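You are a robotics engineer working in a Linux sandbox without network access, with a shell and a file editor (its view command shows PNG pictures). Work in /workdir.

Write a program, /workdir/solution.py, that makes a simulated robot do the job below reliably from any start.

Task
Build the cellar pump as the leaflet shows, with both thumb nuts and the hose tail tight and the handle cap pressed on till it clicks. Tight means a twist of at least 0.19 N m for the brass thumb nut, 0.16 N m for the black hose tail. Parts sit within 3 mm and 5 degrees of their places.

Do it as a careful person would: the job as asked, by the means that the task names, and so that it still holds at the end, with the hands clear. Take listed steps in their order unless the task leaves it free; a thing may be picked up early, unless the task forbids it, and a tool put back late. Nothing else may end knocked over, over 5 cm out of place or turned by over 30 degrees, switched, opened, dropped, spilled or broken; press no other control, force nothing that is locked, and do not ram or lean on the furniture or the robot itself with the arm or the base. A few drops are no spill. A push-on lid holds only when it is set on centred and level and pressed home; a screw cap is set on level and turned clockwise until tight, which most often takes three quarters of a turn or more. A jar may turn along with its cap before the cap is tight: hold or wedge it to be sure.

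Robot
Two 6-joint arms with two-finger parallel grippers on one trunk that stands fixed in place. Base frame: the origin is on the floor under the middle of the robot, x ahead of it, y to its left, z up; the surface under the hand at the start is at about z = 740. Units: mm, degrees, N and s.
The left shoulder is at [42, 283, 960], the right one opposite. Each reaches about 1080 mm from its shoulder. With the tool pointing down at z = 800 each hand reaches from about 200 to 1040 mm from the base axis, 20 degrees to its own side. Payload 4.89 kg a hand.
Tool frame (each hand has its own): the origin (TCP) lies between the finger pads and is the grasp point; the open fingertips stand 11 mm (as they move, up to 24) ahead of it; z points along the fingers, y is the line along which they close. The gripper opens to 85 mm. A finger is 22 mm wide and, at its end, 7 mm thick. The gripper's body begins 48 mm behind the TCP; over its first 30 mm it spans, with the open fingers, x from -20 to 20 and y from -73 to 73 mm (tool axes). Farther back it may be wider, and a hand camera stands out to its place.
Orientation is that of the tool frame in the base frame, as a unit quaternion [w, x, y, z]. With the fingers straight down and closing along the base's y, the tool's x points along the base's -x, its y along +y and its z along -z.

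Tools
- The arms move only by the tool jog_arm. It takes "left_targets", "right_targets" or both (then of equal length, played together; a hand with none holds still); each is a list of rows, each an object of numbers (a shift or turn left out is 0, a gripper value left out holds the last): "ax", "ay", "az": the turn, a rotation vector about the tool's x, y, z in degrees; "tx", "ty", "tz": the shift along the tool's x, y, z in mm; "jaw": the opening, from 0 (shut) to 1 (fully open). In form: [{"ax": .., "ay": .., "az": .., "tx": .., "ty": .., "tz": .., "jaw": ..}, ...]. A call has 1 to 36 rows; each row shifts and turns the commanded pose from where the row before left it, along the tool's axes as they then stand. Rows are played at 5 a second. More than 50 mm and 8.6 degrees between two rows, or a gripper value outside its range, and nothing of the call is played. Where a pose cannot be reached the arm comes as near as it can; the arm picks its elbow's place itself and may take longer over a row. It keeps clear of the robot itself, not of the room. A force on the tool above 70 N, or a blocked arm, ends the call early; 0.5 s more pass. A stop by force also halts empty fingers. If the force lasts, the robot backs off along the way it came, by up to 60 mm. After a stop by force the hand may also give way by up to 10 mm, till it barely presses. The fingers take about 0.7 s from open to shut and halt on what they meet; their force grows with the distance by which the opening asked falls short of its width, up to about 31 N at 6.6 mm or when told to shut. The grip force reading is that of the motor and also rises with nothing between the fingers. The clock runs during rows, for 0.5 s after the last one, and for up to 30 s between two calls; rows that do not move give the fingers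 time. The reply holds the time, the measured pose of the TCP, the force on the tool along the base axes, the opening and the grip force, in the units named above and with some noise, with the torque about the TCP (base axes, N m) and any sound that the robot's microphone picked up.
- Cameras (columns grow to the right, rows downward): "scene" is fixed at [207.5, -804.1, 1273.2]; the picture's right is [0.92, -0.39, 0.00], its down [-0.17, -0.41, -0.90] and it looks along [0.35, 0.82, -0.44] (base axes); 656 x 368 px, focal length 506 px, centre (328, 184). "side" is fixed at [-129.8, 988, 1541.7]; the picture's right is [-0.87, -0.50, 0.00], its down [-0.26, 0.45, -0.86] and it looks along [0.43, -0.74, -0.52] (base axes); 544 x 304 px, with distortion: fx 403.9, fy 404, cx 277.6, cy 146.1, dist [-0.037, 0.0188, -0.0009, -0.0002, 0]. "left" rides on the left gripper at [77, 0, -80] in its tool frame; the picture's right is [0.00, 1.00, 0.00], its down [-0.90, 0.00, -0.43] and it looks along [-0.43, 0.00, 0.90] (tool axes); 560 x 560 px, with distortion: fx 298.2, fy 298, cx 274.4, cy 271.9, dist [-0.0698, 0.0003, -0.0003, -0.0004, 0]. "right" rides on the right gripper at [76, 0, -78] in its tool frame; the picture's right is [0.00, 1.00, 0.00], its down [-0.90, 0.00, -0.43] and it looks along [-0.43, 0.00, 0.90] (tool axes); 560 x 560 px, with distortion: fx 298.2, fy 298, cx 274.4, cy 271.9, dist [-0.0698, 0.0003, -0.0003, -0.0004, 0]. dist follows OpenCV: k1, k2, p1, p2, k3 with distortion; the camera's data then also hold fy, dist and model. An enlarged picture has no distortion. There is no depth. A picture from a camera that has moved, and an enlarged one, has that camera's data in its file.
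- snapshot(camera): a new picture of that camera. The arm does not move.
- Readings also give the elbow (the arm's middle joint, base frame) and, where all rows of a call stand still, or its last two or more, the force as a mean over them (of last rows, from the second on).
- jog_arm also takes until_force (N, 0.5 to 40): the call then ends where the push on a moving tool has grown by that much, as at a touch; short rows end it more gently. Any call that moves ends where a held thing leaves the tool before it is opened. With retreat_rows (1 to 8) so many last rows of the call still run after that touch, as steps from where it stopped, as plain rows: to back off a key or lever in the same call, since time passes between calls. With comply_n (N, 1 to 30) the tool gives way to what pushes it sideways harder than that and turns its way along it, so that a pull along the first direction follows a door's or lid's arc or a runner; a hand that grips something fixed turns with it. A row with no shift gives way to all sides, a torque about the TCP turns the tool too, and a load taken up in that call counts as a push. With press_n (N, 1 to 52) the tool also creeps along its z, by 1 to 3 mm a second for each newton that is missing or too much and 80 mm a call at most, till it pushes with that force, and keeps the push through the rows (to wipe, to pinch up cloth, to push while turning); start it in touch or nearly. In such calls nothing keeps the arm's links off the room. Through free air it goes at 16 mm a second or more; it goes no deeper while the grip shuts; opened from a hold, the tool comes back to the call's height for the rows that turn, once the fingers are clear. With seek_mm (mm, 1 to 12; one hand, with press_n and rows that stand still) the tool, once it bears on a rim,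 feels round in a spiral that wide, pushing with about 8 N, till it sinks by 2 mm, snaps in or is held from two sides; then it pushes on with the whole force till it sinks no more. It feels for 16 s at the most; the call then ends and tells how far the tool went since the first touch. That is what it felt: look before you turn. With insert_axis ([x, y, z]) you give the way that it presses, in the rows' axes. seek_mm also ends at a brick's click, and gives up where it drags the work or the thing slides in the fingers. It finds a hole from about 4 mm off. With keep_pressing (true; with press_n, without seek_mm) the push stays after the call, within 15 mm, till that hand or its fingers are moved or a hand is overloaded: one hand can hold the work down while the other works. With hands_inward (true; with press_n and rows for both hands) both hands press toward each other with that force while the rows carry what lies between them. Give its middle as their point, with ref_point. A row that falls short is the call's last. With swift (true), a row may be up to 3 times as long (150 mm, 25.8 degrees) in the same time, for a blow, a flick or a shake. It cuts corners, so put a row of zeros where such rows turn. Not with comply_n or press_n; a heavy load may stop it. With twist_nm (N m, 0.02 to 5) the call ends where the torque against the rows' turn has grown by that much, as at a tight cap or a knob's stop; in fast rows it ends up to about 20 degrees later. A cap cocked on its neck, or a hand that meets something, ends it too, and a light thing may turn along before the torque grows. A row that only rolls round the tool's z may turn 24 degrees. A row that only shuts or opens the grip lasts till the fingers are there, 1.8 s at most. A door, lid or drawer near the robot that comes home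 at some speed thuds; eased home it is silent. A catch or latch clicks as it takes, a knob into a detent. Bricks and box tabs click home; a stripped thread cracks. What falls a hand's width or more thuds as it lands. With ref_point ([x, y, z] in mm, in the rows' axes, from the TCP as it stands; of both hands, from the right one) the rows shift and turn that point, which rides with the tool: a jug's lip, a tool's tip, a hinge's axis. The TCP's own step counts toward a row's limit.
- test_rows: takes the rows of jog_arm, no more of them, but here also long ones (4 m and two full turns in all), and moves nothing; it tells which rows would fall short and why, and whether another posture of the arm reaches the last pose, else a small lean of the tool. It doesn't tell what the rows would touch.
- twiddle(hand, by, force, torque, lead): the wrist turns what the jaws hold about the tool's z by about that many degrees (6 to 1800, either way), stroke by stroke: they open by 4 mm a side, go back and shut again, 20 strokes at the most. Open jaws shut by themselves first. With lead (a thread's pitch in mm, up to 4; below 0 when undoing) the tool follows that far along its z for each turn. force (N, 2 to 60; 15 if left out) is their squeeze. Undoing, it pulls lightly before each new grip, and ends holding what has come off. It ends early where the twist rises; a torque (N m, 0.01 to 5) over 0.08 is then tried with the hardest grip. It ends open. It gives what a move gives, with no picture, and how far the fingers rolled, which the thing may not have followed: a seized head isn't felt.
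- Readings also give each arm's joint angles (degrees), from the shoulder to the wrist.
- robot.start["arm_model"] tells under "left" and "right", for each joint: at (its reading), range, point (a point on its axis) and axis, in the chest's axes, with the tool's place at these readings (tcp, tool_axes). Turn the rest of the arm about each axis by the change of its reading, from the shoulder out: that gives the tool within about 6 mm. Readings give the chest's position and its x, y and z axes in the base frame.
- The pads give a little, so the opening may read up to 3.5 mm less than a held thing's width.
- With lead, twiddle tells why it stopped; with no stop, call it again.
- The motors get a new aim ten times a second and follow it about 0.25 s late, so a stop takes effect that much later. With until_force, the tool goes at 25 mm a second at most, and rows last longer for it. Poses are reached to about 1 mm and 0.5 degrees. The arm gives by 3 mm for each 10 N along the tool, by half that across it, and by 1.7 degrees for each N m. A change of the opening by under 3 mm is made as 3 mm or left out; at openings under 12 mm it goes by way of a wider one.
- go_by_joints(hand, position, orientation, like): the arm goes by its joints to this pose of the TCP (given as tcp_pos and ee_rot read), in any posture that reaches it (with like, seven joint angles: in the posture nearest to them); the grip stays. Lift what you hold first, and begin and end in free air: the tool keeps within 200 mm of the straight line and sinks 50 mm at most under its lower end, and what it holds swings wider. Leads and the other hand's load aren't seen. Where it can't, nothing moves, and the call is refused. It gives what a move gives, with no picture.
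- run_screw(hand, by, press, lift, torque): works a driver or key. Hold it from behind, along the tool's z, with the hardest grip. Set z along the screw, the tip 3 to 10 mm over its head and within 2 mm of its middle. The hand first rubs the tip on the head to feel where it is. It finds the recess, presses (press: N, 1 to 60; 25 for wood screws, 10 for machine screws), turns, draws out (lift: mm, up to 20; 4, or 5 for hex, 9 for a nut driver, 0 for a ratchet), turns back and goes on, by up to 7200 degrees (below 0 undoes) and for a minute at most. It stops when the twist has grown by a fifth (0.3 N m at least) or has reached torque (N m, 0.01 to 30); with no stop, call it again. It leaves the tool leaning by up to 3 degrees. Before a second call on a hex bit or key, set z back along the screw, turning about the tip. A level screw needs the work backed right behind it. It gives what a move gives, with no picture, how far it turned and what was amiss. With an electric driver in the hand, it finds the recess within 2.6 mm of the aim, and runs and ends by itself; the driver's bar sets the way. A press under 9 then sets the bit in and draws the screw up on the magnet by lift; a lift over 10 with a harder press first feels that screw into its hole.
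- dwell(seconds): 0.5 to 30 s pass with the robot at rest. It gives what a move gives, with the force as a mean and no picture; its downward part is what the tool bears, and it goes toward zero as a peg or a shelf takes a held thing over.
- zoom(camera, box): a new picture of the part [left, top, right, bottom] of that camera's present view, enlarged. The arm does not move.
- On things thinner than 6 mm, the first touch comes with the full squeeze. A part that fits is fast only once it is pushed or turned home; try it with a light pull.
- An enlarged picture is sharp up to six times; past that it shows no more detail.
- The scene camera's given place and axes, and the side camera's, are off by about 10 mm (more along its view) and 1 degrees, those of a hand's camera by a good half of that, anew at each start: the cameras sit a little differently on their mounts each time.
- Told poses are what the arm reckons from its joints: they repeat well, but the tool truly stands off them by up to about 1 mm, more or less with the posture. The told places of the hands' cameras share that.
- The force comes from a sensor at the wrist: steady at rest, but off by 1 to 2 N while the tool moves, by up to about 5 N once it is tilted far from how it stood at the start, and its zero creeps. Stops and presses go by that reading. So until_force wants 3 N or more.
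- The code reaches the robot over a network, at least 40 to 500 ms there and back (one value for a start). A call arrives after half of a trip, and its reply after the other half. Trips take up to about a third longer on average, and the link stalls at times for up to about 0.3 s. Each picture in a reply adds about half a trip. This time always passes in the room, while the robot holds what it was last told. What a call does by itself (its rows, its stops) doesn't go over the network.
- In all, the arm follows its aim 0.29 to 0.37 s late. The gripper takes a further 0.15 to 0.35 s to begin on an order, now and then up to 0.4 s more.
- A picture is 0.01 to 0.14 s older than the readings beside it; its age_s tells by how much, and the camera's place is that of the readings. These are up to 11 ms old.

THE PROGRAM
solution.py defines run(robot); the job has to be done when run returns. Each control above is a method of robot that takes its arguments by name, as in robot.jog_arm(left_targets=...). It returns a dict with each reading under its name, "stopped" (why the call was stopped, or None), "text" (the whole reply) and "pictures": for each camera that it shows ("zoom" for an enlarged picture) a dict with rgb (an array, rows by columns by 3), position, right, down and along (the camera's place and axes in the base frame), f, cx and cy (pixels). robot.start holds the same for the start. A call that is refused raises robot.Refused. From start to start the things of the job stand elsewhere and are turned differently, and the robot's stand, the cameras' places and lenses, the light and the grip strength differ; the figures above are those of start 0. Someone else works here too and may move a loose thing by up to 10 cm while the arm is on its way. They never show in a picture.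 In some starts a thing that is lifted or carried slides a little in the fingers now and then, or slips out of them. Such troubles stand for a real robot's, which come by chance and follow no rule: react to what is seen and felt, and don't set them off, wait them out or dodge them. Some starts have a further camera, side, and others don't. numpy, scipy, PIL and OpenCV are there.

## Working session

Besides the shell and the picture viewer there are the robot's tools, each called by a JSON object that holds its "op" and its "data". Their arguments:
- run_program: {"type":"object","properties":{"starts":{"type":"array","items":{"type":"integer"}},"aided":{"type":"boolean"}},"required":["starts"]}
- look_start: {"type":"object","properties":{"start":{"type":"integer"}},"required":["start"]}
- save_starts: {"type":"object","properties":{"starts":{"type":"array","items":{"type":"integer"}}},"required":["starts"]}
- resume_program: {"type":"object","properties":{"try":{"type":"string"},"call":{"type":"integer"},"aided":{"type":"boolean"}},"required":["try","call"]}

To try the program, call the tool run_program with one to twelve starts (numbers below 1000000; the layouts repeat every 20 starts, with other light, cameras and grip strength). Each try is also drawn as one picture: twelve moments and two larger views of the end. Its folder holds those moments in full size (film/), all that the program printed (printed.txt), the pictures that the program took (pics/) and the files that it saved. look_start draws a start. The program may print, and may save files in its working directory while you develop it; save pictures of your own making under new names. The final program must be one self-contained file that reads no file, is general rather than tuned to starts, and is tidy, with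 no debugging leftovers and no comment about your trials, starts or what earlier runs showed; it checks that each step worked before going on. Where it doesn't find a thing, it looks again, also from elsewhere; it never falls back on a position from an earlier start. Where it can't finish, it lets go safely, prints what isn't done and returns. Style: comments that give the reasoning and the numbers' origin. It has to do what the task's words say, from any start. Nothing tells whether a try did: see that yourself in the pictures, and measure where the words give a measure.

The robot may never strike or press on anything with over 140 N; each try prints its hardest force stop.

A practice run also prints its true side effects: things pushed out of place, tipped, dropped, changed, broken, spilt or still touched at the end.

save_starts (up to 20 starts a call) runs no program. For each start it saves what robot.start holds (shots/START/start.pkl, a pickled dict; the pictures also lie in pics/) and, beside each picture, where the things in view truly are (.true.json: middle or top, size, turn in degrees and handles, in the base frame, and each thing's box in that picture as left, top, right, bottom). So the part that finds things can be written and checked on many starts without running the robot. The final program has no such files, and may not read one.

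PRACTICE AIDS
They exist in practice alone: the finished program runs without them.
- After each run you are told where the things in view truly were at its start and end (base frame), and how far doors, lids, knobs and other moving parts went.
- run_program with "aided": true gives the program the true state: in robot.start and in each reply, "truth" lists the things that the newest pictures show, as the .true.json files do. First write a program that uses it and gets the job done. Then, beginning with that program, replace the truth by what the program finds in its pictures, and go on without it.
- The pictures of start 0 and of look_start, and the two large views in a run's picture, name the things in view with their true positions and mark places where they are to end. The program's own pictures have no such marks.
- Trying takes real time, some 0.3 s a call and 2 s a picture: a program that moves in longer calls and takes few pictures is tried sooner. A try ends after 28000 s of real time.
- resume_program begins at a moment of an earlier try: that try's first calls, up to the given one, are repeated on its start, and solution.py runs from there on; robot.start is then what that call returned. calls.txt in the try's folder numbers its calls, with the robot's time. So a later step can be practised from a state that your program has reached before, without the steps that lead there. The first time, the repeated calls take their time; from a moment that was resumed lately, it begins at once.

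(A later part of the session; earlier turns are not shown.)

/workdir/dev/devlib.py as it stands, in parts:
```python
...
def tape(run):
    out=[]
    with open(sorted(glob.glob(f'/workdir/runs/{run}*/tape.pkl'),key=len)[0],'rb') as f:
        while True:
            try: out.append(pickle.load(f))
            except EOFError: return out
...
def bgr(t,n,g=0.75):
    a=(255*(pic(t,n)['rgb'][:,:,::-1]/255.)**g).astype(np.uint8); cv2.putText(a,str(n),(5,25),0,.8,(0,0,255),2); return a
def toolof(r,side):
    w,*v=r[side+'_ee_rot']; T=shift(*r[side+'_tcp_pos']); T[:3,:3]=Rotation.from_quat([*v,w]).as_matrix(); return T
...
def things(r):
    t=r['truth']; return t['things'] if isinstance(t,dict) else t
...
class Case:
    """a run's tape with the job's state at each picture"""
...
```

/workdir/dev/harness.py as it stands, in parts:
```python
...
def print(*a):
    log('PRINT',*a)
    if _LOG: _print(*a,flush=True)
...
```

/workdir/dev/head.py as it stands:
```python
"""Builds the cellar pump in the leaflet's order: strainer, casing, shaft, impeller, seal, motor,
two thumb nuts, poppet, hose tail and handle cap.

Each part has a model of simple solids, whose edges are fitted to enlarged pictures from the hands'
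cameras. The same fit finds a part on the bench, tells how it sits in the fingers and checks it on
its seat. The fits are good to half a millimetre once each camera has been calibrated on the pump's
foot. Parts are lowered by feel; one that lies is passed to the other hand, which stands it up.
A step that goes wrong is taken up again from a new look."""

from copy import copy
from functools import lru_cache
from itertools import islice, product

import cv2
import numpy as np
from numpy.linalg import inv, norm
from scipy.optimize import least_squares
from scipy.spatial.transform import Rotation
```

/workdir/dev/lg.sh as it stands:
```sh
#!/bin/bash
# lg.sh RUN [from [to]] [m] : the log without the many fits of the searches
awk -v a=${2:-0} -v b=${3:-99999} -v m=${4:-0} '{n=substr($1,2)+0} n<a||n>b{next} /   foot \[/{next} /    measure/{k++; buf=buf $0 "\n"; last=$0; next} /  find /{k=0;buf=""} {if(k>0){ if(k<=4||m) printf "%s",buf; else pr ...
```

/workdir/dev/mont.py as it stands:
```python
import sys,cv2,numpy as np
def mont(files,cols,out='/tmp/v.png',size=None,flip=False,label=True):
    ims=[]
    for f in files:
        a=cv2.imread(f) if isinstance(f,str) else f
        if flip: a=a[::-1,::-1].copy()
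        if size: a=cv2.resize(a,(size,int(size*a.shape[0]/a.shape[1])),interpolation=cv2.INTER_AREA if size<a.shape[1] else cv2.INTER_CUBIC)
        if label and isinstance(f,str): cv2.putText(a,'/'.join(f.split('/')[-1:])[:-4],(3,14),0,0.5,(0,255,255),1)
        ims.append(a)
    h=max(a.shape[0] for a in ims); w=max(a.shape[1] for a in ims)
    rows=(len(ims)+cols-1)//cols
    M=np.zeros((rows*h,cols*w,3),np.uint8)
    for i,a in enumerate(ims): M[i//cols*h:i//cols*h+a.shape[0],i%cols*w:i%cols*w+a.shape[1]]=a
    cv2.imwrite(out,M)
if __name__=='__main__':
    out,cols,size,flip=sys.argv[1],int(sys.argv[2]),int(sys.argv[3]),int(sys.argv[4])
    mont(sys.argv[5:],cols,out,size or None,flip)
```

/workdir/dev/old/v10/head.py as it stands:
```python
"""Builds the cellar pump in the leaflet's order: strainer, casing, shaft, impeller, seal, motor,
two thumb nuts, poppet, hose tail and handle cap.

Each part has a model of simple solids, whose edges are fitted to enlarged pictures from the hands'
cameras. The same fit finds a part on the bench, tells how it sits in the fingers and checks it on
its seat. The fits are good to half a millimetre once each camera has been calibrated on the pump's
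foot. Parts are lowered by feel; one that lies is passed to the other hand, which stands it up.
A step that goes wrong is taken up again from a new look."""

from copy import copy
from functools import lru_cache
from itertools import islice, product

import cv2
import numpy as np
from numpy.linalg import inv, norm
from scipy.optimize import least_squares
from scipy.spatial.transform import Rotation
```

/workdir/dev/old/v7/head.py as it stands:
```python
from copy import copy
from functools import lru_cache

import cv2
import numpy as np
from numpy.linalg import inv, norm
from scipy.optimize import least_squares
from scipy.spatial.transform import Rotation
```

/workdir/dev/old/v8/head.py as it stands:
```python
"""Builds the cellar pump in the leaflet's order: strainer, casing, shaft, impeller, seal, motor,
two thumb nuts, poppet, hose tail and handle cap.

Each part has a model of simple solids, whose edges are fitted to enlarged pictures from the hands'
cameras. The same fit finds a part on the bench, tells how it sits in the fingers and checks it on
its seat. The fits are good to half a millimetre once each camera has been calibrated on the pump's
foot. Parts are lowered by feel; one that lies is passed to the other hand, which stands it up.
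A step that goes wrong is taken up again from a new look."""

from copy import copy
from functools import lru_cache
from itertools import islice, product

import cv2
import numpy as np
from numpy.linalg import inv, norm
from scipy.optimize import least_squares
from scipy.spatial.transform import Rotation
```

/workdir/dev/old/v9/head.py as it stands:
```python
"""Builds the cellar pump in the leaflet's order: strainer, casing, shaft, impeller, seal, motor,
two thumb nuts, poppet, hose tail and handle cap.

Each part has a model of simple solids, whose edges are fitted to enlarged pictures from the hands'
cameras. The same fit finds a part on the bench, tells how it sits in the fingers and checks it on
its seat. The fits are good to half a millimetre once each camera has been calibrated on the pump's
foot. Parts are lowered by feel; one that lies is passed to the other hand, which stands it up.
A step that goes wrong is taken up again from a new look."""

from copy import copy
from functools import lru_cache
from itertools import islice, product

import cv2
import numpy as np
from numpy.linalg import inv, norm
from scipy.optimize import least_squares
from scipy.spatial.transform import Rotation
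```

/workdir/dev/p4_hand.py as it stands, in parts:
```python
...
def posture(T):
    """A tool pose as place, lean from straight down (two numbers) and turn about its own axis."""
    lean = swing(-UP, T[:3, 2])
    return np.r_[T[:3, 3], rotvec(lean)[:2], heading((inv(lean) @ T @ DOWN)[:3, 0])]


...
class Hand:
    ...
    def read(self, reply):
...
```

```bash
cd /workdir/dev; cat devlib.py; cat > /tmp/a.py <<'E'
exec(open('/workdir/dev/devlib.py').read())
import sys
for run,a,b in (('039_start60',99,108),('039_start65',105,113),('038_start65',108,117)):
    c=Case(run); print('==',run)
    for n in range(a,b+1):
        name,kw,r=c.t[n][:3]
        if name=='jog_arm':
            rows=[v for k,v in kw.items() if 'targets' in k][0]
            print(n,name,len(rows),[round(x['jaw']*85,1) for x in rows if 'jaw' in x],{k:v for k,v in kw.items() if 'targets' not in k},r['stopped'],r['left_tcp_pos'],r['left_finger_gap'],r['left_gripper_force'],r.get('heard'))
        else: print(n,name)
        for t in things(r):
            if 'seal' in t['name']: print('      ',{k:v for k,v in t.items() if k not in('box','name')})
E
python3 /tmp/a.py
```

```text
# dev only: load the program's parts and helpers for drawing
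import pickle,sys,glob,time
sys.path.insert(0,'/workdir/dev')
from mont import mont
for f in ['/workdir/dev/head.py']+sorted(glob.glob('/workdir/dev/p[0-9]*.py')): exec(compile(open(f).read(),f,'exec'))
np.set_printoptions(precision=2,suppress=True,linewidth=170)
def load(f): return pickle.load(open(f,'rb'))
def draw(v,items,gamma=0.7,screens=()):
    a=(255*(v.rgb[:,:,::-1]/255.)**gamma).astype(np.uint8)
    for k,(solids,T) in enumerate(items):
        p,t=v.seen_edges(solids,T,max(.4,6/v.scale(T[:3,3])),screens)
        for u in v.pixels(place(T,p)): cv2.circle(a,(int(round(u[0]*4)),int(round(u[1]*4))),3,[(255,0,255),(0,255,0),(0,0,255)][k%3],-1,cv2.LINE_AA,2)
    return a
def tape(run):
    out=[]
    with open(sorted(glob.glob(f'/workdir/runs/{run}*/tape.pkl'),key=len)[0],'rb') as f:
        while True:
            try: out.append(pickle.load(f))
            except EOFError: return out
def pic(t,n):
    p=dict(list(t[n][2]['pictures'].values())[0]); p['rgb']=cv2.imdecode(p['rgb'],1); return p
def bgr(t,n,g=0.75):
    a=(255*(pic(t,n)['rgb'][:,:,::-1]/255.)**g).astype(np.uint8); cv2.putText(a,str(n),(5,25),0,.8,(0,0,255),2); return a
def toolof(r,side):
    w,*v=r[side+'_ee_rot']; T=shift(*r[side+'_tcp_pos']); T[:3,:3]=Rotation.from_quat([*v,w]).as_matrix(); return T
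def offline(args,hook=None):
    """replay a tape offline with the current code: offline(['replay','008','100'])"""
    import build
    g={'__name__':'sol'}; exec(compile(build.dev(args),'sol','exec'),g)
    if hook: hook(g)
    try: g['run'](None)
    except g['_End'] as e: print('END',e)
    return g
def jobat(run,label):
    """the job as it stood at a checkpoint"""
    t=tape(run); st=load(glob.glob(f'/workdir/runs/{run}*/ck_{label}.pkl')[0])
    class R: pass
    r=R(); r.start=dict(t[0][2]); r.start['pictures']={k:{**p,'rgb':cv2.imdecode(p['rgb'],1)} for k,p in r.start['pictures'].items()}
    job=Job(r); vars(job).update(st['job'])
    for p,(d,k) in zip(job.pieces,st['pieces']): vars(p).update(d); p.hand=None if k is None else job.hands[k]
    for h,d in zip(job.hands,st['hands']): vars(h).update(d)
    return job,t
def log(*a): print(*a)
def checkpoint(*a): pass
NAMES={'strainer ring':'slotted strainer ring','casing':'yellow pump casing','shaft':'white ceramic shaft','impeller':'red impeller','sealing ring':'blue sealing ring','motor':'pump motor','thumb nut':'brass thumb nut','valve poppet':'green valve poppet','hose tail':'black hose tail','handle cap':'yellow handle cap'}
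def things(r):
    t=r['truth']; return t['things'] if isinstance(t,dict) else t
def robot_of(t):
    class R: pass
    r=R(); r.start=dict(t[0][2]); r.start['pictures']={c:{**p,'rgb':cv2.imdecode(p['rgb'],1)} for c,p in r.start['pictures'].items()}; return r
def states(run):
    out={}
    with open(sorted(glob.glob(f'/workdir/runs/{run}*/states.pkl'),key=len)[0],'rb') as f:
        while True:
            try: s=pickle.load(f); out[s['n']]=s
            except EOFError: return out
class Case:
    """a run's tape with the job's state at each picture"""
    def __init__(s,run): s.t=tape(run); s.st=states(run); s.job=Job(robot_of(s.t))
    def at(s,n):
        import copy
        st=copy.deepcopy(s.st[n]); job=s.job; vars(job).update(st['job'])
        for p,(d,k) in zip(job.pieces,st['pieces']): vars(p).update(d); p.hand=None if k is None else job.hands[k]; p.carried=p.span is not None
        for h,d in zip(job.hands,st['hands']): vars(h).update(d)
        hand=job.hands[s.t[n][1]['camera']=='left']
        return job,hand,View(pic(s.t,n),hand.correction)
== 039_start60
99 jog_arm 19 [] {'until_force': 6} None [693.0, 155.0, 795.0] 16.8 0.1 None
       {'centre': [693.0, 155.0, 765.0], 'size': [59.0, 59.0, 8.0], 'yaw': -90.0, 'tilt': 0, 'foot_top_z': [761.0, 769.0]}
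100 zoom
       {'centre': [693.0, 155.0, 765.0], 'size': [59.0, 59.0, 8.0], 'yaw': -90.0, 'tilt': 0, 'foot_top_z': [761.0, 769.0]}
101 jog_arm 7 [] {'until_force': 4} None [693.1, 155.0, 786.5] 16.8 0.1 None
       {'centre': [693.0, 155.0, 765.0], 'size': [59.0, 59.0, 8.0], 'yaw': -90.0, 'tilt': 0, 'foot_top_z': [761.0, 769.0]}
102 jog_arm 2 [29.0] {} None [693.1, 154.9, 786.7] 29.5 0.0 None
       {'centre': [693.0, 155.0, 765.0], 'size': [59.0, 59.0, 8.0], 'yaw': -90.0, 'tilt': 1, 'foot_top_z': [761.0, 770.0]}
103 jog_arm 16 [] {'swift': True} None [559.5, 5.1, 871.1] 29.5 0.1 None
       {'centre': [559.0, 5.0, 850.0], 'size': [59.0, 59.0, 8.0], 'yaw': -90.0, 'tilt': 1, 'foot_top_z': [845.0, 855.0]}
104 zoom
       {'centre': [559.0, 5.0, 850.0], 'size': [59.0, 59.0, 8.0], 'yaw': -90.0, 'tilt': 1, 'foot_top_z': [845.0, 855.0]}
105 jog_arm 2 [] {'swift': True} None [559.4, 4.8, 863.3] 29.5 0.0 None
       {'centre': [559.0, 5.0, 842.0], 'size': [59.0, 59.0, 8.0], 'yaw': -90.0, 'tilt': 0, 'foot_top_z': [838.0, 846.0]}
106 jog_arm 22 [] {'until_force': 6} stopped in row 10 (left hand): the force on the tool changed by as much as was asked; the commanded pose now lies on the row's line, as far along as the tool got [559.3, 5.0, 851.5] 19.2 0.0 None
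       {'centre': [561.0, 9.0, 819.0], 'size': [59.0, 59.0, 8.0], 'yaw': -83.0, 'tilt': 21, 'foot_top_z': [801.0, 838.0]}
107 jog_arm 16 [] {'until_force': 9} stopped in row 13 (left hand): the force on the tool changed by as much as was asked; the commanded pose now lies on the row's line, as far along as the tool got [559.9, 4.5, 832.4] 29.2 0.1 None
       {'centre': [557.0, 11.0, 808.0], 'size': [59.0, 59.0, 8.0], 'yaw': -77.0, 'tilt': 11, 'foot_top_z': [797.0, 819.0]}
108 jog_arm 6 [] {'until_force': 12} stopped in row 5 (left hand): the force on the tool changed by as much as was asked; the commanded pose now lies on the row's line, as far along as the tool got [560.1, 4.6, 832.3] 29.2 0.1 None
       {'centre': [557.0, 11.0, 808.0], 'size': [59.0, 59.0, 8.0], 'yaw': -77.0, 'tilt': 11, 'foot_top_z': [797.0, 819.0]}
== 039_start65
105 zoom
       {'centre': [743.0, 205.0, 765.0], 'size': [59.0, 59.0, 8.0], 'yaw': -90.0, 'tilt': 0, 'foot_top_z': [761.0, 769.0]}
106 jog_arm 7 [] {'until_force': 4} None [742.4, 204.9, 785.5] 17.2 0.1 None
       {'centre': [743.0, 205.0, 765.0], 'size': [59.0, 59.0, 8.0], 'yaw': -90.0, 'tilt': 0, 'foot_top_z': [761.0, 769.0]}
107 jog_arm 2 [29.0] {} None [742.4, 204.9, 785.5] 29.6 0.2 None
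       {'centre': [743.0, 205.0, 765.0], 'size': [59.0, 59.0, 8.0], 'yaw': -90.0, 'tilt': 0, 'foot_top_z': [761.0, 769.0]}
108 jog_arm 16 [] {'swift': True} None [609.1, 54.0, 871.3] 29.6 0.1 None
       {'centre': [609.0, 54.0, 851.0], 'size': [59.0, 59.0, 8.0], 'yaw': -90.0, 'tilt': 0, 'foot_top_z': [847.0, 855.0]}
109 zoom
       {'centre': [609.0, 54.0, 851.0], 'size': [59.0, 59.0, 8.0], 'yaw': -90.0, 'tilt': 0, 'foot_top_z': [847.0, 855.0]}
110 jog_arm 2 [] {'swift': True} None [608.4, 54.7, 862.0] 29.6 0.0 None
       {'centre': [608.0, 55.0, 841.0], 'size': [59.0, 59.0, 8.0], 'yaw': -90.0, 'tilt': 0, 'foot_top_z': [837.0, 846.0]}
111 jog_arm 21 [] {'until_force': 6} stopped in row 10 (left hand): the force on the tool changed by as much as was asked; the commanded pose now lies on the row's line, as far along as the tool got [608.4, 55.0, 848.7] 28.8 0.1 None
       {'centre': [609.0, 55.0, 805.0], 'size': [59.0, 59.0, 8.0], 'yaw': -90.0, 'tilt': 1, 'foot_top_z': [801.0, 810.0]}
112 jog_arm 15 [] {'until_force': 9} stopped in row 13 (left hand): the force on the tool changed by as much as was asked; the commanded pose now lies on the row's line, as far along as the tool got [608.8, 54.7, 832.3] 28.8 0.7 None
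       {'centre': [609.0, 55.0, 805.0], 'size': [59.0, 59.0, 8.0], 'yaw': -90.0, 'tilt': 0, 'foot_top_z': [801.0, 809.0]}
113 jog_arm 7 [] {'until_force': 12} stopped in row 6 (left hand): the force on the tool changed by as much as was asked; the commanded pose now lies on the row's line, as far along as the tool got [608.9, 54.7, 832.2] 28.8 0.0 None
       {'centre': [609.0, 55.0, 805.0], 'size': [59.0, 59.0, 8.0], 'yaw': -90.0, 'tilt': 0, 'foot_top_z': [801.0, 809.0]}
== 038_start65
108 zoom
       {'centre': [743.0, 205.0, 765.0], 'size': [59.0, 59.0, 8.0], 'yaw': -90.0, 'tilt': 0, 'foot_top_z': [761.0, 769.0]}
109 jog_arm 7 [] {'until_force': 4} None [743.0, 205.0, 786.6] 23.2 0.0 None
       {'centre': [743.0, 205.0, 765.0], 'size': [59.0, 59.0, 8.0], 'yaw': -90.0, 'tilt': 0, 'foot_top_z': [761.0, 769.0]}
110 jog_arm 2 [29.0] {} None [743.1, 205.0, 786.3] 29.2 0.0 None
       {'centre': [743.0, 205.0, 765.0], 'size': [59.0, 59.0, 8.0], 'yaw': -90.0, 'tilt': 0, 'foot_top_z': [761.0, 769.0]}
111 jog_arm 16 [] {'swift': True} None [609.1, 55.1, 871.7] 29.2 0.0 None
       {'centre': [609.0, 55.0, 850.0], 'size': [59.0, 59.0, 8.0], 'yaw': -90.0, 'tilt': 0, 'foot_top_z': [846.0, 854.0]}
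112 zoom
       {'centre': [609.0, 55.0, 850.0], 'size': [59.0, 59.0, 8.0], 'yaw': -90.0, 'tilt': 0, 'foot_top_z': [846.0, 855.0]}
113 jog_arm 2 [] {'swift': True} None [607.9, 54.6, 862.7] 29.2 0.1 None
       {'centre': [608.0, 55.0, 841.0], 'size': [59.0, 59.0, 8.0], 'yaw': -90.0, 'tilt': 0, 'foot_top_z': [837.0, 845.0]}
114 jog_arm 2 [] {'swift': True} None [607.9, 54.6, 862.8] 29.2 0.1 None
       {'centre': [608.0, 55.0, 841.0], 'size': [59.0, 59.0, 8.0], 'yaw': -90.0, 'tilt': 0, 'foot_top_z': [837.0, 845.0]}
115 jog_arm 2 [] {'swift': True} None [608.9, 54.8, 862.8] 29.2 0.0 None
       {'centre': [609.0, 55.0, 841.0], 'size': [59.0, 59.0, 8.0], 'yaw': -90.0, 'tilt': 0, 'foot_top_z': [837.0, 846.0]}
116 jog_arm 21 [] {'until_force': 6} stopped in row 21 (left hand): the force on the tool changed by as much as was asked; the commanded pose now lies on the row's line, as far along as the tool got [609.0, 54.7, 826.3] 29.2 0.1 None
       {'centre': [609.0, 55.0, 805.0], 'size': [59.0, 59.0, 8.0], 'yaw': -90.0, 'tilt': 0, 'foot_top_z': [801.0, 809.0]}
117 jog_arm 5 [23.0] {} None [608.4, 54.6, 857.1] 23.2 0.1 None
       {'centre': [609.0, 55.0, 805.0], 'size': [59.0, 59.0, 8.0], 'yaw': -90.0, 'tilt': 1, 'foot_top_z': [801.0, 810.0]}
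```

```bash
cd /workdir/dev; cat view.py; cat > /tmp/a.py <<'E'
exec(open('/workdir/dev/devlib.py').read())
import sys
ims=[]
for run,ns in (('039_start60',(104,)),('039_start65',(109,)),('038_start65',(112,)),('039_start61',(111,))):
    t=tape(run)
    for n in ns:
        ims.append(cv2.resize(bgr(t,n),(700,700)))
cv2.imwrite('/tmp/v.png',np.vstack([np.hstack(ims[:2]),np.hstack(ims[2:])]))
E
python3 /tmp/a.py
```

```text
"""view.py RUN first last [cols] : montage of the pictures that a run took"""
import sys,glob,cv2,numpy as np,os
from mont import mont
ims=[]
for f in sorted(glob.glob(f'/workdir/runs/{sys.argv[1]}/pics/*_zoom.png')):
    n=int(os.path.basename(f)[:3])
    if int(sys.argv[2])<=n<=int(sys.argv[3]):
        a=(255*(cv2.imread(f)/255.)**0.75).astype(np.uint8); cv2.putText(a,str(n),(8,50),0,1.8,(0,0,255),4); ims.append(a)
mont(ims,int(sys.argv[4]) if len(sys.argv)>4 else 6,size=230)
```

View /tmp/v.png

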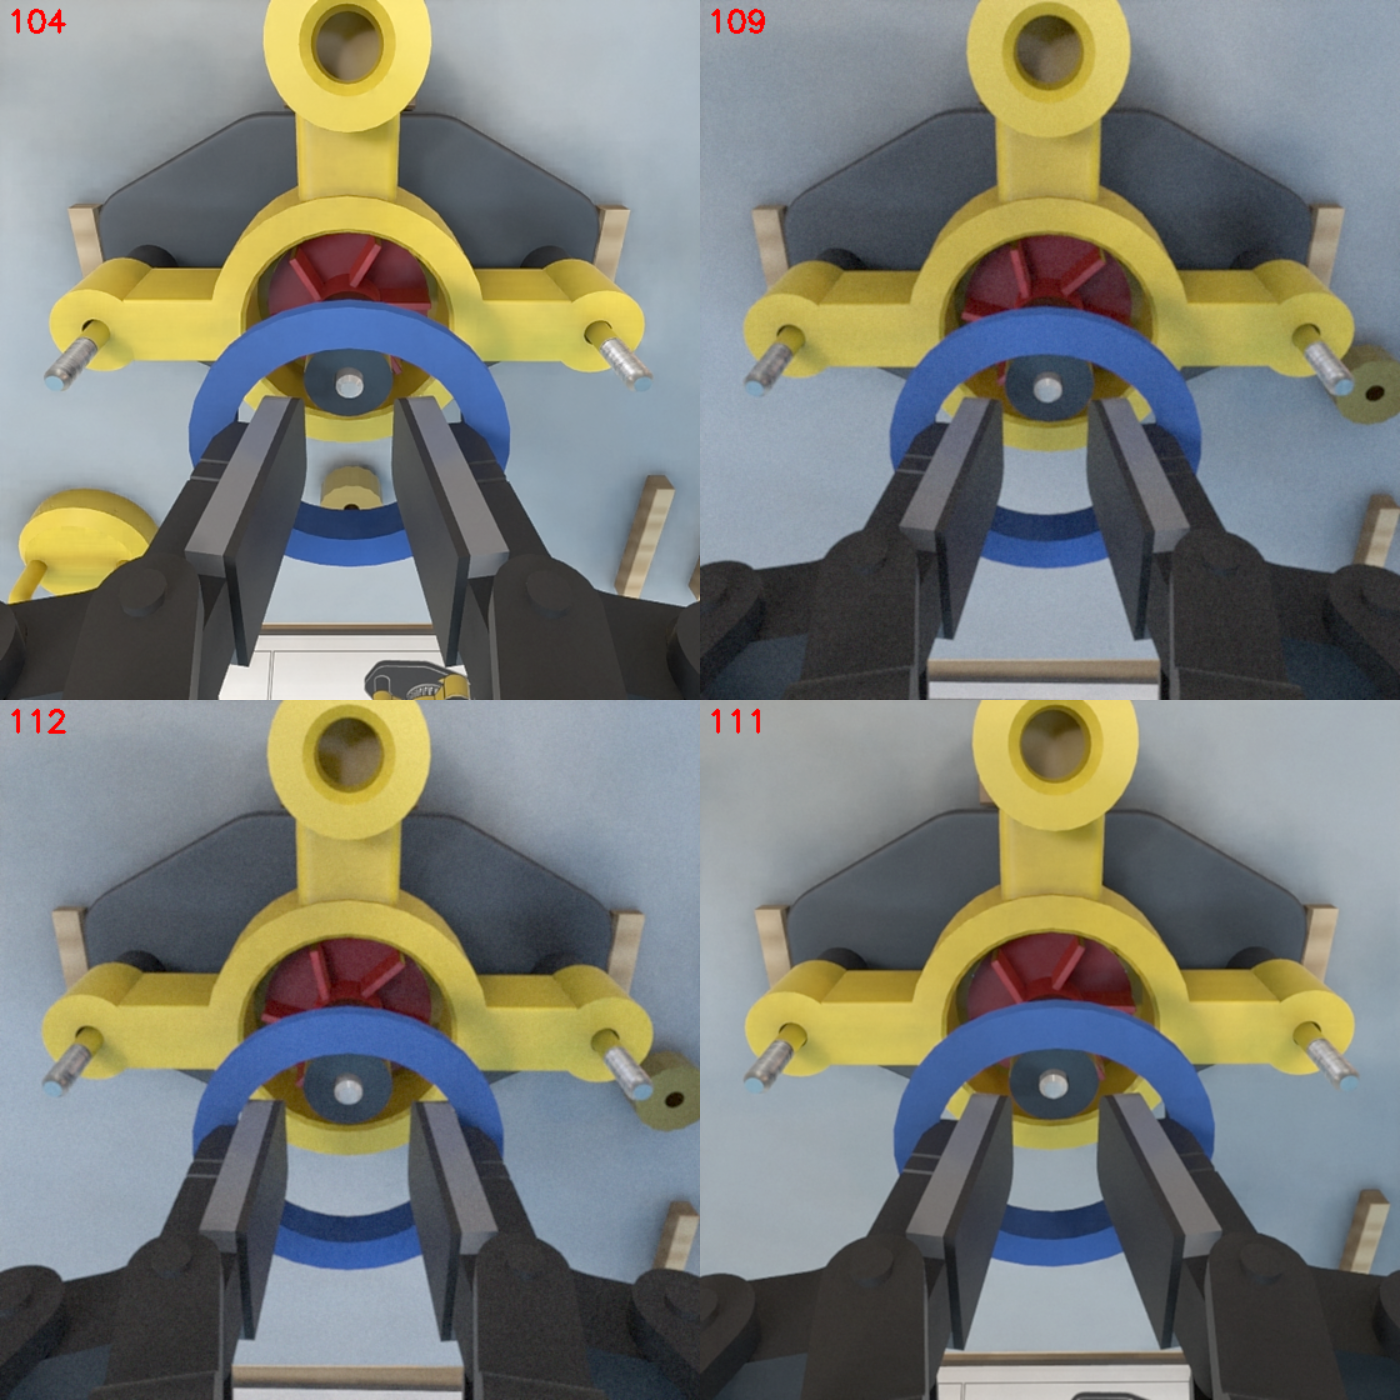

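```bash
cd /workdir; for r in runs/039_start*; do grep -A40 "hand over" $r/log.txt | grep "grip \|closed\|lowered\| off \|CHECK\|With the\|hand over" | sed 's/np.float64//g; s/  */ /g' | cut -c1-170 | sed "s|^|$(basename $r) |"; done; dev/lg.sh 039_start69 134 215 | grep -v "measure\|survey" | cut -c1-200
```

```text
039_start61 #313 641s hand over [440.6 -95. 953.1 68.5 -0.06 89.9 ] [440.58 -49.16 962.3 -68.03 0.12 -7.51] 12.66
039_start61 #324 658s closed 28.4 0.1 [2.2 1.8 0.3] [442.2 -50.1 961.6]
039_start61 #330 670s off [ -1.52 -0.81 -45.19] 1.27 grasp [-0.02 0.4 26.55] [ 0.03 0. -1. ]
039_start61 #332 677s lowered True [ 1.27 -0.52 -0.2 ] [-0.2 0.8 1.3] [-0.09 0. -0.02]
039_start61 #334 680s CHECK True gap 22.8
039_start63 #311 634s hand over [540.2 5.8 953. 68.21 -0.14 89.9 ] [540.1 50.52 961.83 -67.46 -0.13 0.41] 13.67
039_start63 #319 648s closed 29.6 0.0 [ 0.6 -1.1 2.8] [540.7 48.6 960.6]
039_start63 #325 659s off [ -0.3 0.23 -46.11] 0.54 grasp [-0.2 0.62 26.13] [-0. 0. -1.]
039_start63 #330 668s lowered True [ 0.89 0.66 24.31] [-0.2 -0.9 1.5] [ 0.14 -0.03 -0.01]
039_start63 #331 671s lowered True [ 0.29 -0.04 6.11] [-0.2 0. 2.4] [ 0.05 -0.01 0.01]
039_start63 #335 676s CHECK True gap 22.7
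039_start69 #204 458s hand over [439.3 5.9 952.6 68.73 0.06 90.1 ] [439.56 51.36 962.27 -68.42 -0.31 0.12] 13.21
039_start69 #215 475s closed 29.1 0.1 [ 2.1 3.3 -1.2] [439.2 50.4 961.5]
039_start69 #221 488s off [ -1.57 -1.01 -45.02] 2.05 grasp [-0.02 -0.31 26.45] [ 0.04 0. -1. ]
039_start69 #225 497s lowered True [ 0.69 0.28 -0.46] [ 0.3 -0.7 1.6] [ 0.08 -0.03 -0.02]
039_start69 #227 499s CHECK True gap 23.5
039_start69 #227 499s grip left [567.55 10.24 827.56 -21.2 36.42 29.66] merit -3.32 (43,) [33.3, 21]
039_start69 #254 561s hand over [439.2 4.9 951.7 -68.32 -0.46 -89.8 ] [438.98 -39.67 960. 68.37 0.13 -7.33] 11.0
039_start69 #261 573s closed 30.0 0.0 [-0.3 0.7 -1. ] [440.6 -38.2 960.4]
039_start69 #267 586s off [ -0.48 -0.77 -45.91] 1.23 grasp [ 0.03 -0.54 25.12] [ 0.02 0.01 -1. ]
039_start69 #271 593s lowered True [-0.71 0.01 23.92] [0. 0.1 0.8] [-0.03 -0.03 -0.01]
039_start69 #272 596s lowered True [-0.01 0.81 6.72] [-0.1 -0.4 1.5] [-0.05 0.03 -0.01]
039_start69 #276 601s CHECK True gap 24.1
039_start72 #216 532s hand over [590.6 -44.7 952.8 68.73 -0.06 89.9 ] [591.27 0.93 961.97 -68.76 0.18 -0.14] 12.81
039_start72 #224 548s closed 29.2 0.1 [ 1.4 -3.4 3.3] [591. -0.2 961.7]
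039_start72 #230 562s off [ -1.08 1.4 -45.01] 0.91 grasp [-0.08 0.27 27.27] [ 0.02 0.01 -1. ]
039_start72 #234 572s lowered True [ 0.18 0.44 -0.08] [0.1 0.3 0. ] [-0.07 0. 0.01]
039_start72 #236 575s CHECK True gap 22.3
039_start72 #236 575s grip left [713.75 -37.16 828.56 -37.01 20.96 59.3 ] merit -4.03 (43,) [33.3, 21]
039_start72 #243 595s closed 32.9 0.0 [-0.5 -2.3 0.7] [713.4 -36.8 827.3]
#134 298s find sealing ring 0.8 (array([-107.12, 64.91, 3.5 ]), 0)
#134 298s grip left [632.51 108.29 779.48 21.67 37.19 -30.23] merit -5.19 (43,) [33.3, 27]
#137 313s find sealing ring 0.81 (array([-107.29, 64.72, 3.18]), 0)
#145 327s closed 32.8 0.1 [ 0.8 -0.6 2.1] [632.5 108.6 778.8]
#148 340s grip left [492.09 249.98 777.22 0.14 -0.29 -0.2 ] merit 0.86 (0,) [29.0, 17]
#150 343s find sealing ring 0.9 (array([-243.9 , -67.69, 2.83]), 0)
#154 354s closed 28.3 0.0 [0.7 0.5 1. ] [492.9 249.6 779.3]
#155 358s ~ jog_arm stops so far: 1, the hardest at 70 N
#156 358s held sealing ring 0.79 [ 0.32 0.09 -0.29] [0.01 0.06 0. ]
#156 358s off [ -0.18 -1.11 -45.31] 0.09 grasp [-0.34 -0.32 28.41] [ 0.01 -0. -1. ]
#157 360s ~ jog_arm stops so far: 1, the hardest at 70 N
#158 365s ~ jog_arm stops so far: 1, the hardest at 70 N
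#158 365s lowered False [ 0.26 -0.58 -1.49] [0.8 0.3 3.6] [-0.01 -0.07 -0.01]
#159 365s sits sealing ring 0.74 [-0.25 -0.16 -0.43] [ 0.55 -0.06 0. ]
#160 368s ~ jog_arm stops so far: 1, the hardest at 70 N
#161 368s sits sealing ring 0.83 [-0.29 -0.1 -0.53] [ 1.17 0.12 -0. ]
#161 368s CHECK True gap 22.4
#161 368s TRUTH sealing ring {'centre': [559.0, 4.0, 805.0], 'yaw': -172.0, 'tilt': 1, 'foot_top_z': [800.0, 810.0]}
#161 368s TRUTH impeller {'centre': [561.0, 5.0, 807.0], 'yaw': 77.0, 'tilt': 0, 'foot_top_z': [786.0, 829.0]}
#161 368s PRINT cycle 0 done
#161 368s grip right [567. 2.67 827.4 16.61 38.54 -22.48] merit -3.48 (43,) [33.3, 21]
#162 375s ~ jog_arm stops so far: 1, the hardest at 70 N
#163 378s ~ jog_arm stops so far: 1, the hardest at 70 N
#165 382s ~ jog_arm stops so far: 1, the hardest at 70 N
#167 383s ~ jog_arm stops so far: 1, the hardest at 70 N
#168 386s ~ jog_arm stops so far: 1, the hardest at 70 N
#169 388s ~ jog_arm stops so far: 1, the hardest at 70 N
#169 388s closed 33.6 0.1 [ 1.1 -1.4 -0.7] [566.7 1.6 827.3]
#170 390s ~ jog_arm stops so far: 1, the hardest at 70 N
#170 390s TRUTH lifted impeller {'centre': [560.0, 5.0, 807.0], 'yaw': 77.0, 'tilt': 0, 'foot_top_z': [786.0, 829.0]}
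#171 392s ~ jog_arm stops so far: 1, the hardest at 70 N
#171 392s DROP row 2 of 7
#172 394s ~ jog_arm stops so far: 1, the hardest at 70 N
#172 394s TRUTH dropped sealing ring {'centre': [621.0, -56.0, 761.0], 'yaw': -67.0, 'tilt': 169, 'foot_top_z': [750.0, 773.0]}
#174 396s ~ jog_arm stops so far: 1, the hardest at 70 N
#175 398s ~ jog_arm stops so far: 1, the hardest at 70 N
#175 398s #### checkpoint 11 cpu 76.26 real 543
#176 400s ~ jog_arm stops so far: 1, the hardest at 70 N
#180 400s find sealing ring 0.55 (array([59.88, 62.98, 4.32]), 171)
#180 400s grip right [632.87 -60.3 777.56 25.83 44.79 -30.34] merit -0.11 (43,) [33.3, 21]
#181 408s ~ jog_arm stops so far: 1, the hardest at 70 N
#182 411s ~ jog_arm the right wrist leant on something, up to 6 N | stops so far: 1, the hardest at 70 N
#183 411s find sealing ring 0.63 (array([60.79, 60.51, 8.71]), 169)
#184 414s PRINT With the sealing ring: the fingers met something on their way to the sealing ring.
#185 416s ~ jog_arm stops so far: 2, the hardest at 70 N
#186 418s ~ jog_arm stops so far: 2, the hardest at 70 N
#187 421s ~ jog_arm stops so far: 2, the hardest at 70 N
#191 421s find sealing ring 0.57 (array([59.75, 63.19, 3.73]), 172)
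#191 421s grip right [632.98 -60.19 777.01 25.86 44.53 -30.26] merit -1.15 (43,) [33.3, 21]
#192 430s ~ jog_arm stops so far: 2, the hardest at 70 N
#193 432s ~ jog_arm stops so far: 2, the hardest at 70 N
#194 432s find sealing ring 0.62 (array([61.06, 60.63, 8.81]), 169)
#195 442s ~ jog_arm the right wrist leant on something, up to 4 N | stops so far: 2, the hardest at 70 N
#197 443s ~ jog_arm stops so far: 2, the hardest at 70 N
#198 445s ~ jog_arm stops so far: 2, the hardest at 70 N
#199 446s ~ jog_arm stops so far: 2, the hardest at 70 N
#200 447s ~ jog_arm stops so far: 2, the hardest at 70 N
#201 450s ~ jog_arm stops so far: 2, the hardest at 70 N
#202 452s ~ jog_arm stops so far: 2, the hardest at 70 N
#202 452s closed 33.3 0.0 [ 0.9 -1.5 -0.7] [631.8 -61.8 782.5]
#203 458s ~ jog_arm stops so far: 2, the hardest at 70 N
#204 458s held sealing ring 0.66 [-0.68 0.39 0.38] [-0.1 0.13 0. ]
#204 458s hand over [439.3 5.9 952.6 68.73 0.06 90.1 ] [439.56 51.36 962.27 -68.42 -0.31 0.12] 13.21
#205 461s ~ jog_arm stops so far: 2, the hardest at 70 N
#206 463s ~ jog_arm stops so far: 2, the hardest at 70 N
#208 466s ~ jog_arm stops so far: 2, the hardest at 70 N
#210 467s ~ jog_arm stops so far: 2, the hardest at 70 N
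#211 469s ~ jog_arm stops so far: 2, the hardest at 70 N
#212 470s ~ jog_arm stops so far: 2, the hardest at 70 N
#213 471s ~ jog_arm stops so far: 2, the hardest at 70 N
#214 473s ~ jog_arm stops so far: 2, the hardest at 70 N
#215 475s ~ jog_arm stops so far: 2, the hardest at 70 N
#215 475s closed 29.1 0.1 [ 2.1 3.3 -1.2] [439.2 50.4 961.5]
```

```bash
cd /workdir/dev; cat > /tmp/a.py <<'E'
exec(open('/workdir/dev/devlib.py').read())
import sys
for run,a,b in (('039_start69',143,156),('039_start69',178,204)):
    c=Case(run); print('==',run)
    for n in range(a,b+1):
        name,kw,r=c.t[n][:3]
        if name=='jog_arm':
            side=[k for k in kw if 'targets' in k][0].split('_')[0]
            rows=kw[side+'_targets']
            print(n,side,len(rows),[round(x['jaw']*85,1) for x in rows if 'jaw' in x],{k:v for k,v in kw.items() if 'targets' not in k},str(r['stopped'])[:110],posture(toolof(r,side)),r[side+'_finger_gap'],r[side+'_ft_force'],r.get('heard'))
        else: print(n,name)
        for t in things(r):
            if 'seal' in t['name']: print('      ',{k:v for k,v in t.items() if k not in('box','name','size')})
E
python3 /tmp/a.py; cat /workdir/runs/039_start69/printed.txt | tail -20
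```

```text
== 039_start69
143 left 2 [] {'swift': True} None [638.2  105.2  785.5   21.64  37.15 -30.4 ] 27.2 [0.7, -0.4, 2.4] None
       {'centre': [625.0, 113.0, 756.0], 'yaw': -173.0, 'tilt': 0, 'foot_top_z': [752.0, 760.0]}
144 left 8 [] {'until_force': 4} None [632.5  108.6  778.8   21.64  37.15 -30.4 ] 27.2 [0.9, -0.2, 2.4] None
       {'centre': [625.0, 113.0, 756.0], 'yaw': -173.0, 'tilt': 0, 'foot_top_z': [752.0, 760.0]}
145 left 2 [33.3] {} None [632.5  108.6  778.8   21.37  37.28 -29.89] 32.8 [0.8, -0.6, 2.1] None
       {'centre': [626.0, 113.0, 756.0], 'yaw': -173.0, 'tilt': 1, 'foot_top_z': [752.0, 761.0]}
146 left 13 [] {'swift': True} None [500.4  245.2  881.6   21.33  37.08 -29.62] 32.8 [0.5, -0.6, 2.0] None
       {'centre': [494.0, 249.0, 859.0], 'yaw': -173.0, 'tilt': 0, 'foot_top_z': [855.0, 864.0]}
147 left 32 [] {'until_force': 5} stopped in row 28 (left hand): the force on the tool changed by as much as was asked; the commanded pose now l [499.6  245.7  777.9   21.48  37.01 -29.74] 32.8 [0.4, -0.3, 2.7] None
       {'centre': [493.0, 250.0, 756.0], 'yaw': -173.0, 'tilt': 0, 'foot_top_z': [752.0, 760.0]}
148 left 8 [21.0] {} None [500.   245.8  878.3   21.33  37.08 -29.62] 22.7 [0.5, -0.4, 1.5] None
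       {'centre': [493.0, 250.0, 756.0], 'yaw': -173.0, 'tilt': 0, 'foot_top_z': [752.0, 760.0]}
149 left 8 [17.0] {'swift': True} None [492.3  249.6  875.8    0.46  -0.12  -0.23] 16.8 [0.3, 0.0, 0.1] None
       {'centre': [493.0, 250.0, 756.0], 'yaw': -173.0, 'tilt': 0, 'foot_top_z': [752.0, 760.0]}
150 zoom
       {'centre': [493.0, 250.0, 756.0], 'yaw': -173.0, 'tilt': 0, 'foot_top_z': [752.0, 760.0]}
151 left 19 [] {'until_force': 6} None [493.   249.8  787.6   -0.    -0.23  -0.23] 16.8 [-0.1, 0.2, 0.4] None
       {'centre': [493.0, 250.0, 756.0], 'yaw': -173.0, 'tilt': 0, 'foot_top_z': [752.0, 760.0]}
152 zoom
       {'centre': [493.0, 250.0, 756.0], 'yaw': -173.0, 'tilt': 0, 'foot_top_z': [752.0, 760.0]}
153 left 7 [] {'until_force': 4} None [492.7  249.6  779.4   -0.    -0.23  -0.23] 16.8 [-0.1, 0.3, 0.1] None
       {'centre': [493.0, 250.0, 756.0], 'yaw': -173.0, 'tilt': 0, 'foot_top_z': [752.0, 760.0]}
154 left 2 [29.0] {} stopped in row 1 (left hand): the force on the tool passed its limit at 70 N (the readings are from after the  [492.9  249.6  779.3   -0.11   0.34  -0.23] 28.3 [0.7, 0.5, 1.0] None
       {'centre': [493.0, 249.0, 756.0], 'yaw': -172.0, 'tilt': 0, 'foot_top_z': [752.0, 760.0]}
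155 left 17 [] {'swift': True} None [559.1    6.   874.1   -0.11   0.34  -0.23] 24.9 [0.2, 0.0, 0.5] None
       {'centre': [559.0, 6.0, 851.0], 'yaw': -172.0, 'tilt': 0, 'foot_top_z': [847.0, 855.0]}
156 zoom
       {'centre': [559.0, 6.0, 851.0], 'yaw': -172.0, 'tilt': 0, 'foot_top_z': [847.0, 855.0]}
== 039_start69
178 zoom
       {'centre': [621.0, -56.0, 761.0], 'yaw': -67.0, 'tilt': 169, 'foot_top_z': [750.0, 773.0]}
179 zoom
       {'centre': [621.0, -56.0, 761.0], 'yaw': -67.0, 'tilt': 169, 'foot_top_z': [750.0, 773.0]}
180 zoom
       {'centre': [621.0, -56.0, 761.0], 'yaw': -67.0, 'tilt': 169, 'foot_top_z': [750.0, 773.0]}
181 left 7 [] {'swift': True} None [ 498.8   503.3  1032.7     0.      0.11   -0.11] 85.1 [0.6, 0.4, 0.5] None
       {'centre': [621.0, -56.0, 761.0], 'yaw': -67.0, 'tilt': 169, 'foot_top_z': [750.0, 773.0]}
182 right 8 [21.0] {'swift': True} None [ 740.4  -123.4   875.9    25.82   44.99  -30.3 ] 20.7 [1.2, -1.8, -0.1] None
       {'centre': [621.0, -56.0, 761.0], 'yaw': -67.0, 'tilt': 169, 'foot_top_z': [750.0, 773.0]}
183 zoom
       {'centre': [621.0, -56.0, 761.0], 'yaw': -67.0, 'tilt': 169, 'foot_top_z': [750.0, 773.0]}
184 right 32 [] {'until_force': 6} stopped in row 5 (right hand): the arm was blocked; the commanded pose is now the measured one [ 735.9  -121.9   868.     26.66   46.62  -30.28] 20.7 [0.8, -1.4, -1.1] None
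       {'centre': [621.0, -56.0, 761.0], 'yaw': -67.0, 'tilt': 169, 'foot_top_z': [750.0, 773.0]}
185 right 2 [23.0] {} None [ 735.8  -121.9   867.9    26.66   46.62  -30.28] 23.5 [0.9, -1.6, -0.6] None
       {'centre': [621.0, -56.0, 761.0], 'yaw': -67.0, 'tilt': 169, 'foot_top_z': [750.0, 773.0]}
186 right 7 [] {'swift': True} None [ 785.4  -150.3   909.8    29.54   33.62  -24.1 ] 23.5 [0.7, -1.0, -0.6] None
       {'centre': [621.0, -56.0, 761.0], 'yaw': -67.0, 'tilt': 169, 'foot_top_z': [750.0, 773.0]}
187 right 11 [85.0] {'swift': True} None [ 574.4  -234.1  1130.7    -0.11   -0.      0.11] 85.1 [0.1, -0.1, 0.5] None
       {'centre': [621.0, -56.0, 761.0], 'yaw': -67.0, 'tilt': 169, 'foot_top_z': [750.0, 773.0]}
188 zoom
       {'centre': [621.0, -56.0, 761.0], 'yaw': -67.0, 'tilt': 169, 'foot_top_z': [750.0, 773.0]}
189 zoom
       {'centre': [621.0, -56.0, 761.0], 'yaw': -67.0, 'tilt': 169, 'foot_top_z': [750.0, 773.0]}
190 zoom
       {'centre': [621.0, -56.0, 761.0], 'yaw': -67.0, 'tilt': 169, 'foot_top_z': [750.0, 773.0]}
191 zoom
       {'centre': [621.0, -56.0, 761.0], 'yaw': -67.0, 'tilt': 169, 'foot_top_z': [750.0, 773.0]}
192 left 7 [] {'swift': True} None [ 500.1   502.9  1031.6     0.      0.11   -0.11] 85.1 [-0.3, -0.3, 0.1] None
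       {'centre': [621.0, -56.0, 761.0], 'yaw': -67.0, 'tilt': 169, 'foot_top_z': [750.0, 773.0]}
193 right 8 [21.0] {'swift': True} None [ 740.8  -122.6   875.1    25.72   44.52  -30.11] 21.6 [0.8, -1.4, -1.1] None
       {'centre': [621.0, -56.0, 761.0], 'yaw': -67.0, 'tilt': 169, 'foot_top_z': [750.0, 773.0]}
194 zoom
       {'centre': [621.0, -56.0, 761.0], 'yaw': -67.0, 'tilt': 169, 'foot_top_z': [750.0, 773.0]}
195 right 32 [] {'until_force': 6} None [638.3  -65.7  787.    27.37  46.95 -30.51] 21.6 [0.6, -1.9, -0.5] None
       {'centre': [621.0, -56.0, 761.0], 'yaw': -67.0, 'tilt': 169, 'foot_top_z': [750.0, 773.0]}
196 zoom
       {'centre': [621.0, -56.0, 761.0], 'yaw': -67.0, 'tilt': 169, 'foot_top_z': [750.0, 773.0]}
197 right 2 [] {'swift': True} None [638.4  -65.7  787.1   27.05  46.84 -30.72] 21.6 [1.0, -2.0, -0.4] None
       {'centre': [621.0, -56.0, 761.0], 'yaw': -67.0, 'tilt': 169, 'foot_top_z': [750.0, 773.0]}
198 right 2 [] {'swift': True} None [638.1  -65.1  787.9   26.43  46.75 -30.53] 21.6 [0.9, -2.0, -0.5] None
       {'centre': [621.0, -56.0, 761.0], 'yaw': -67.0, 'tilt': 169, 'foot_top_z': [750.0, 773.0]}
199 right 2 [] {'swift': True} None [638.1  -65.1  788.    26.43  46.75 -30.53] 21.6 [0.9, -2.3, -0.6] None
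       {'centre': [621.0, -56.0, 761.0], 'yaw': -67.0, 'tilt': 169, 'foot_top_z': [750.0, 773.0]}
200 right 2 [] {'swift': True} None [638.1  -65.1  787.9   26.43  46.75 -30.53] 21.6 [1.0, -2.1, -0.6] None
       {'centre': [621.0, -56.0, 761.0], 'yaw': -67.0, 'tilt': 169, 'foot_top_z': [750.0, 773.0]}
201 right 8 [] {'until_force': 4} None [631.8  -61.8  782.6   26.43  46.75 -30.53] 21.6 [1.1, -1.6, -0.3] None
       {'centre': [621.0, -56.0, 761.0], 'yaw': -67.0, 'tilt': 169, 'foot_top_z': [750.0, 773.0]}
202 right 2 [33.3] {} None [631.8  -61.8  782.5   26.43  46.75 -30.53] 33.3 [0.9, -1.5, -0.7] None
       {'centre': [622.0, -56.0, 762.0], 'yaw': -67.0, 'tilt': 169, 'foot_top_z': [750.0, 773.0]}
203 right 26 [] {'swift': True} None [439.3    5.9  952.6   68.73   0.06  90.1 ] 33.3 [0.4, 0.6, -1.4] None
       {'centre': [439.0, 30.0, 954.0], 'yaw': -26.0, 'tilt': 68, 'foot_top_z': [914.0, 994.0]}
204 zoom
       {'centre': [439.0, 30.0, 954.0], 'yaw': -26.0, 'tilt': 68, 'foot_top_z': [914.0, 994.0]}
cycle 0 done
With the sealing ring: the fingers met something on their way to the sealing ring.
cycle 1 done
cycle 2 done
Not done: motor, thumb nut, thumb nut, valve poppet, hose tail, handle cap.
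sim 605 cpu 110 calls 277
```

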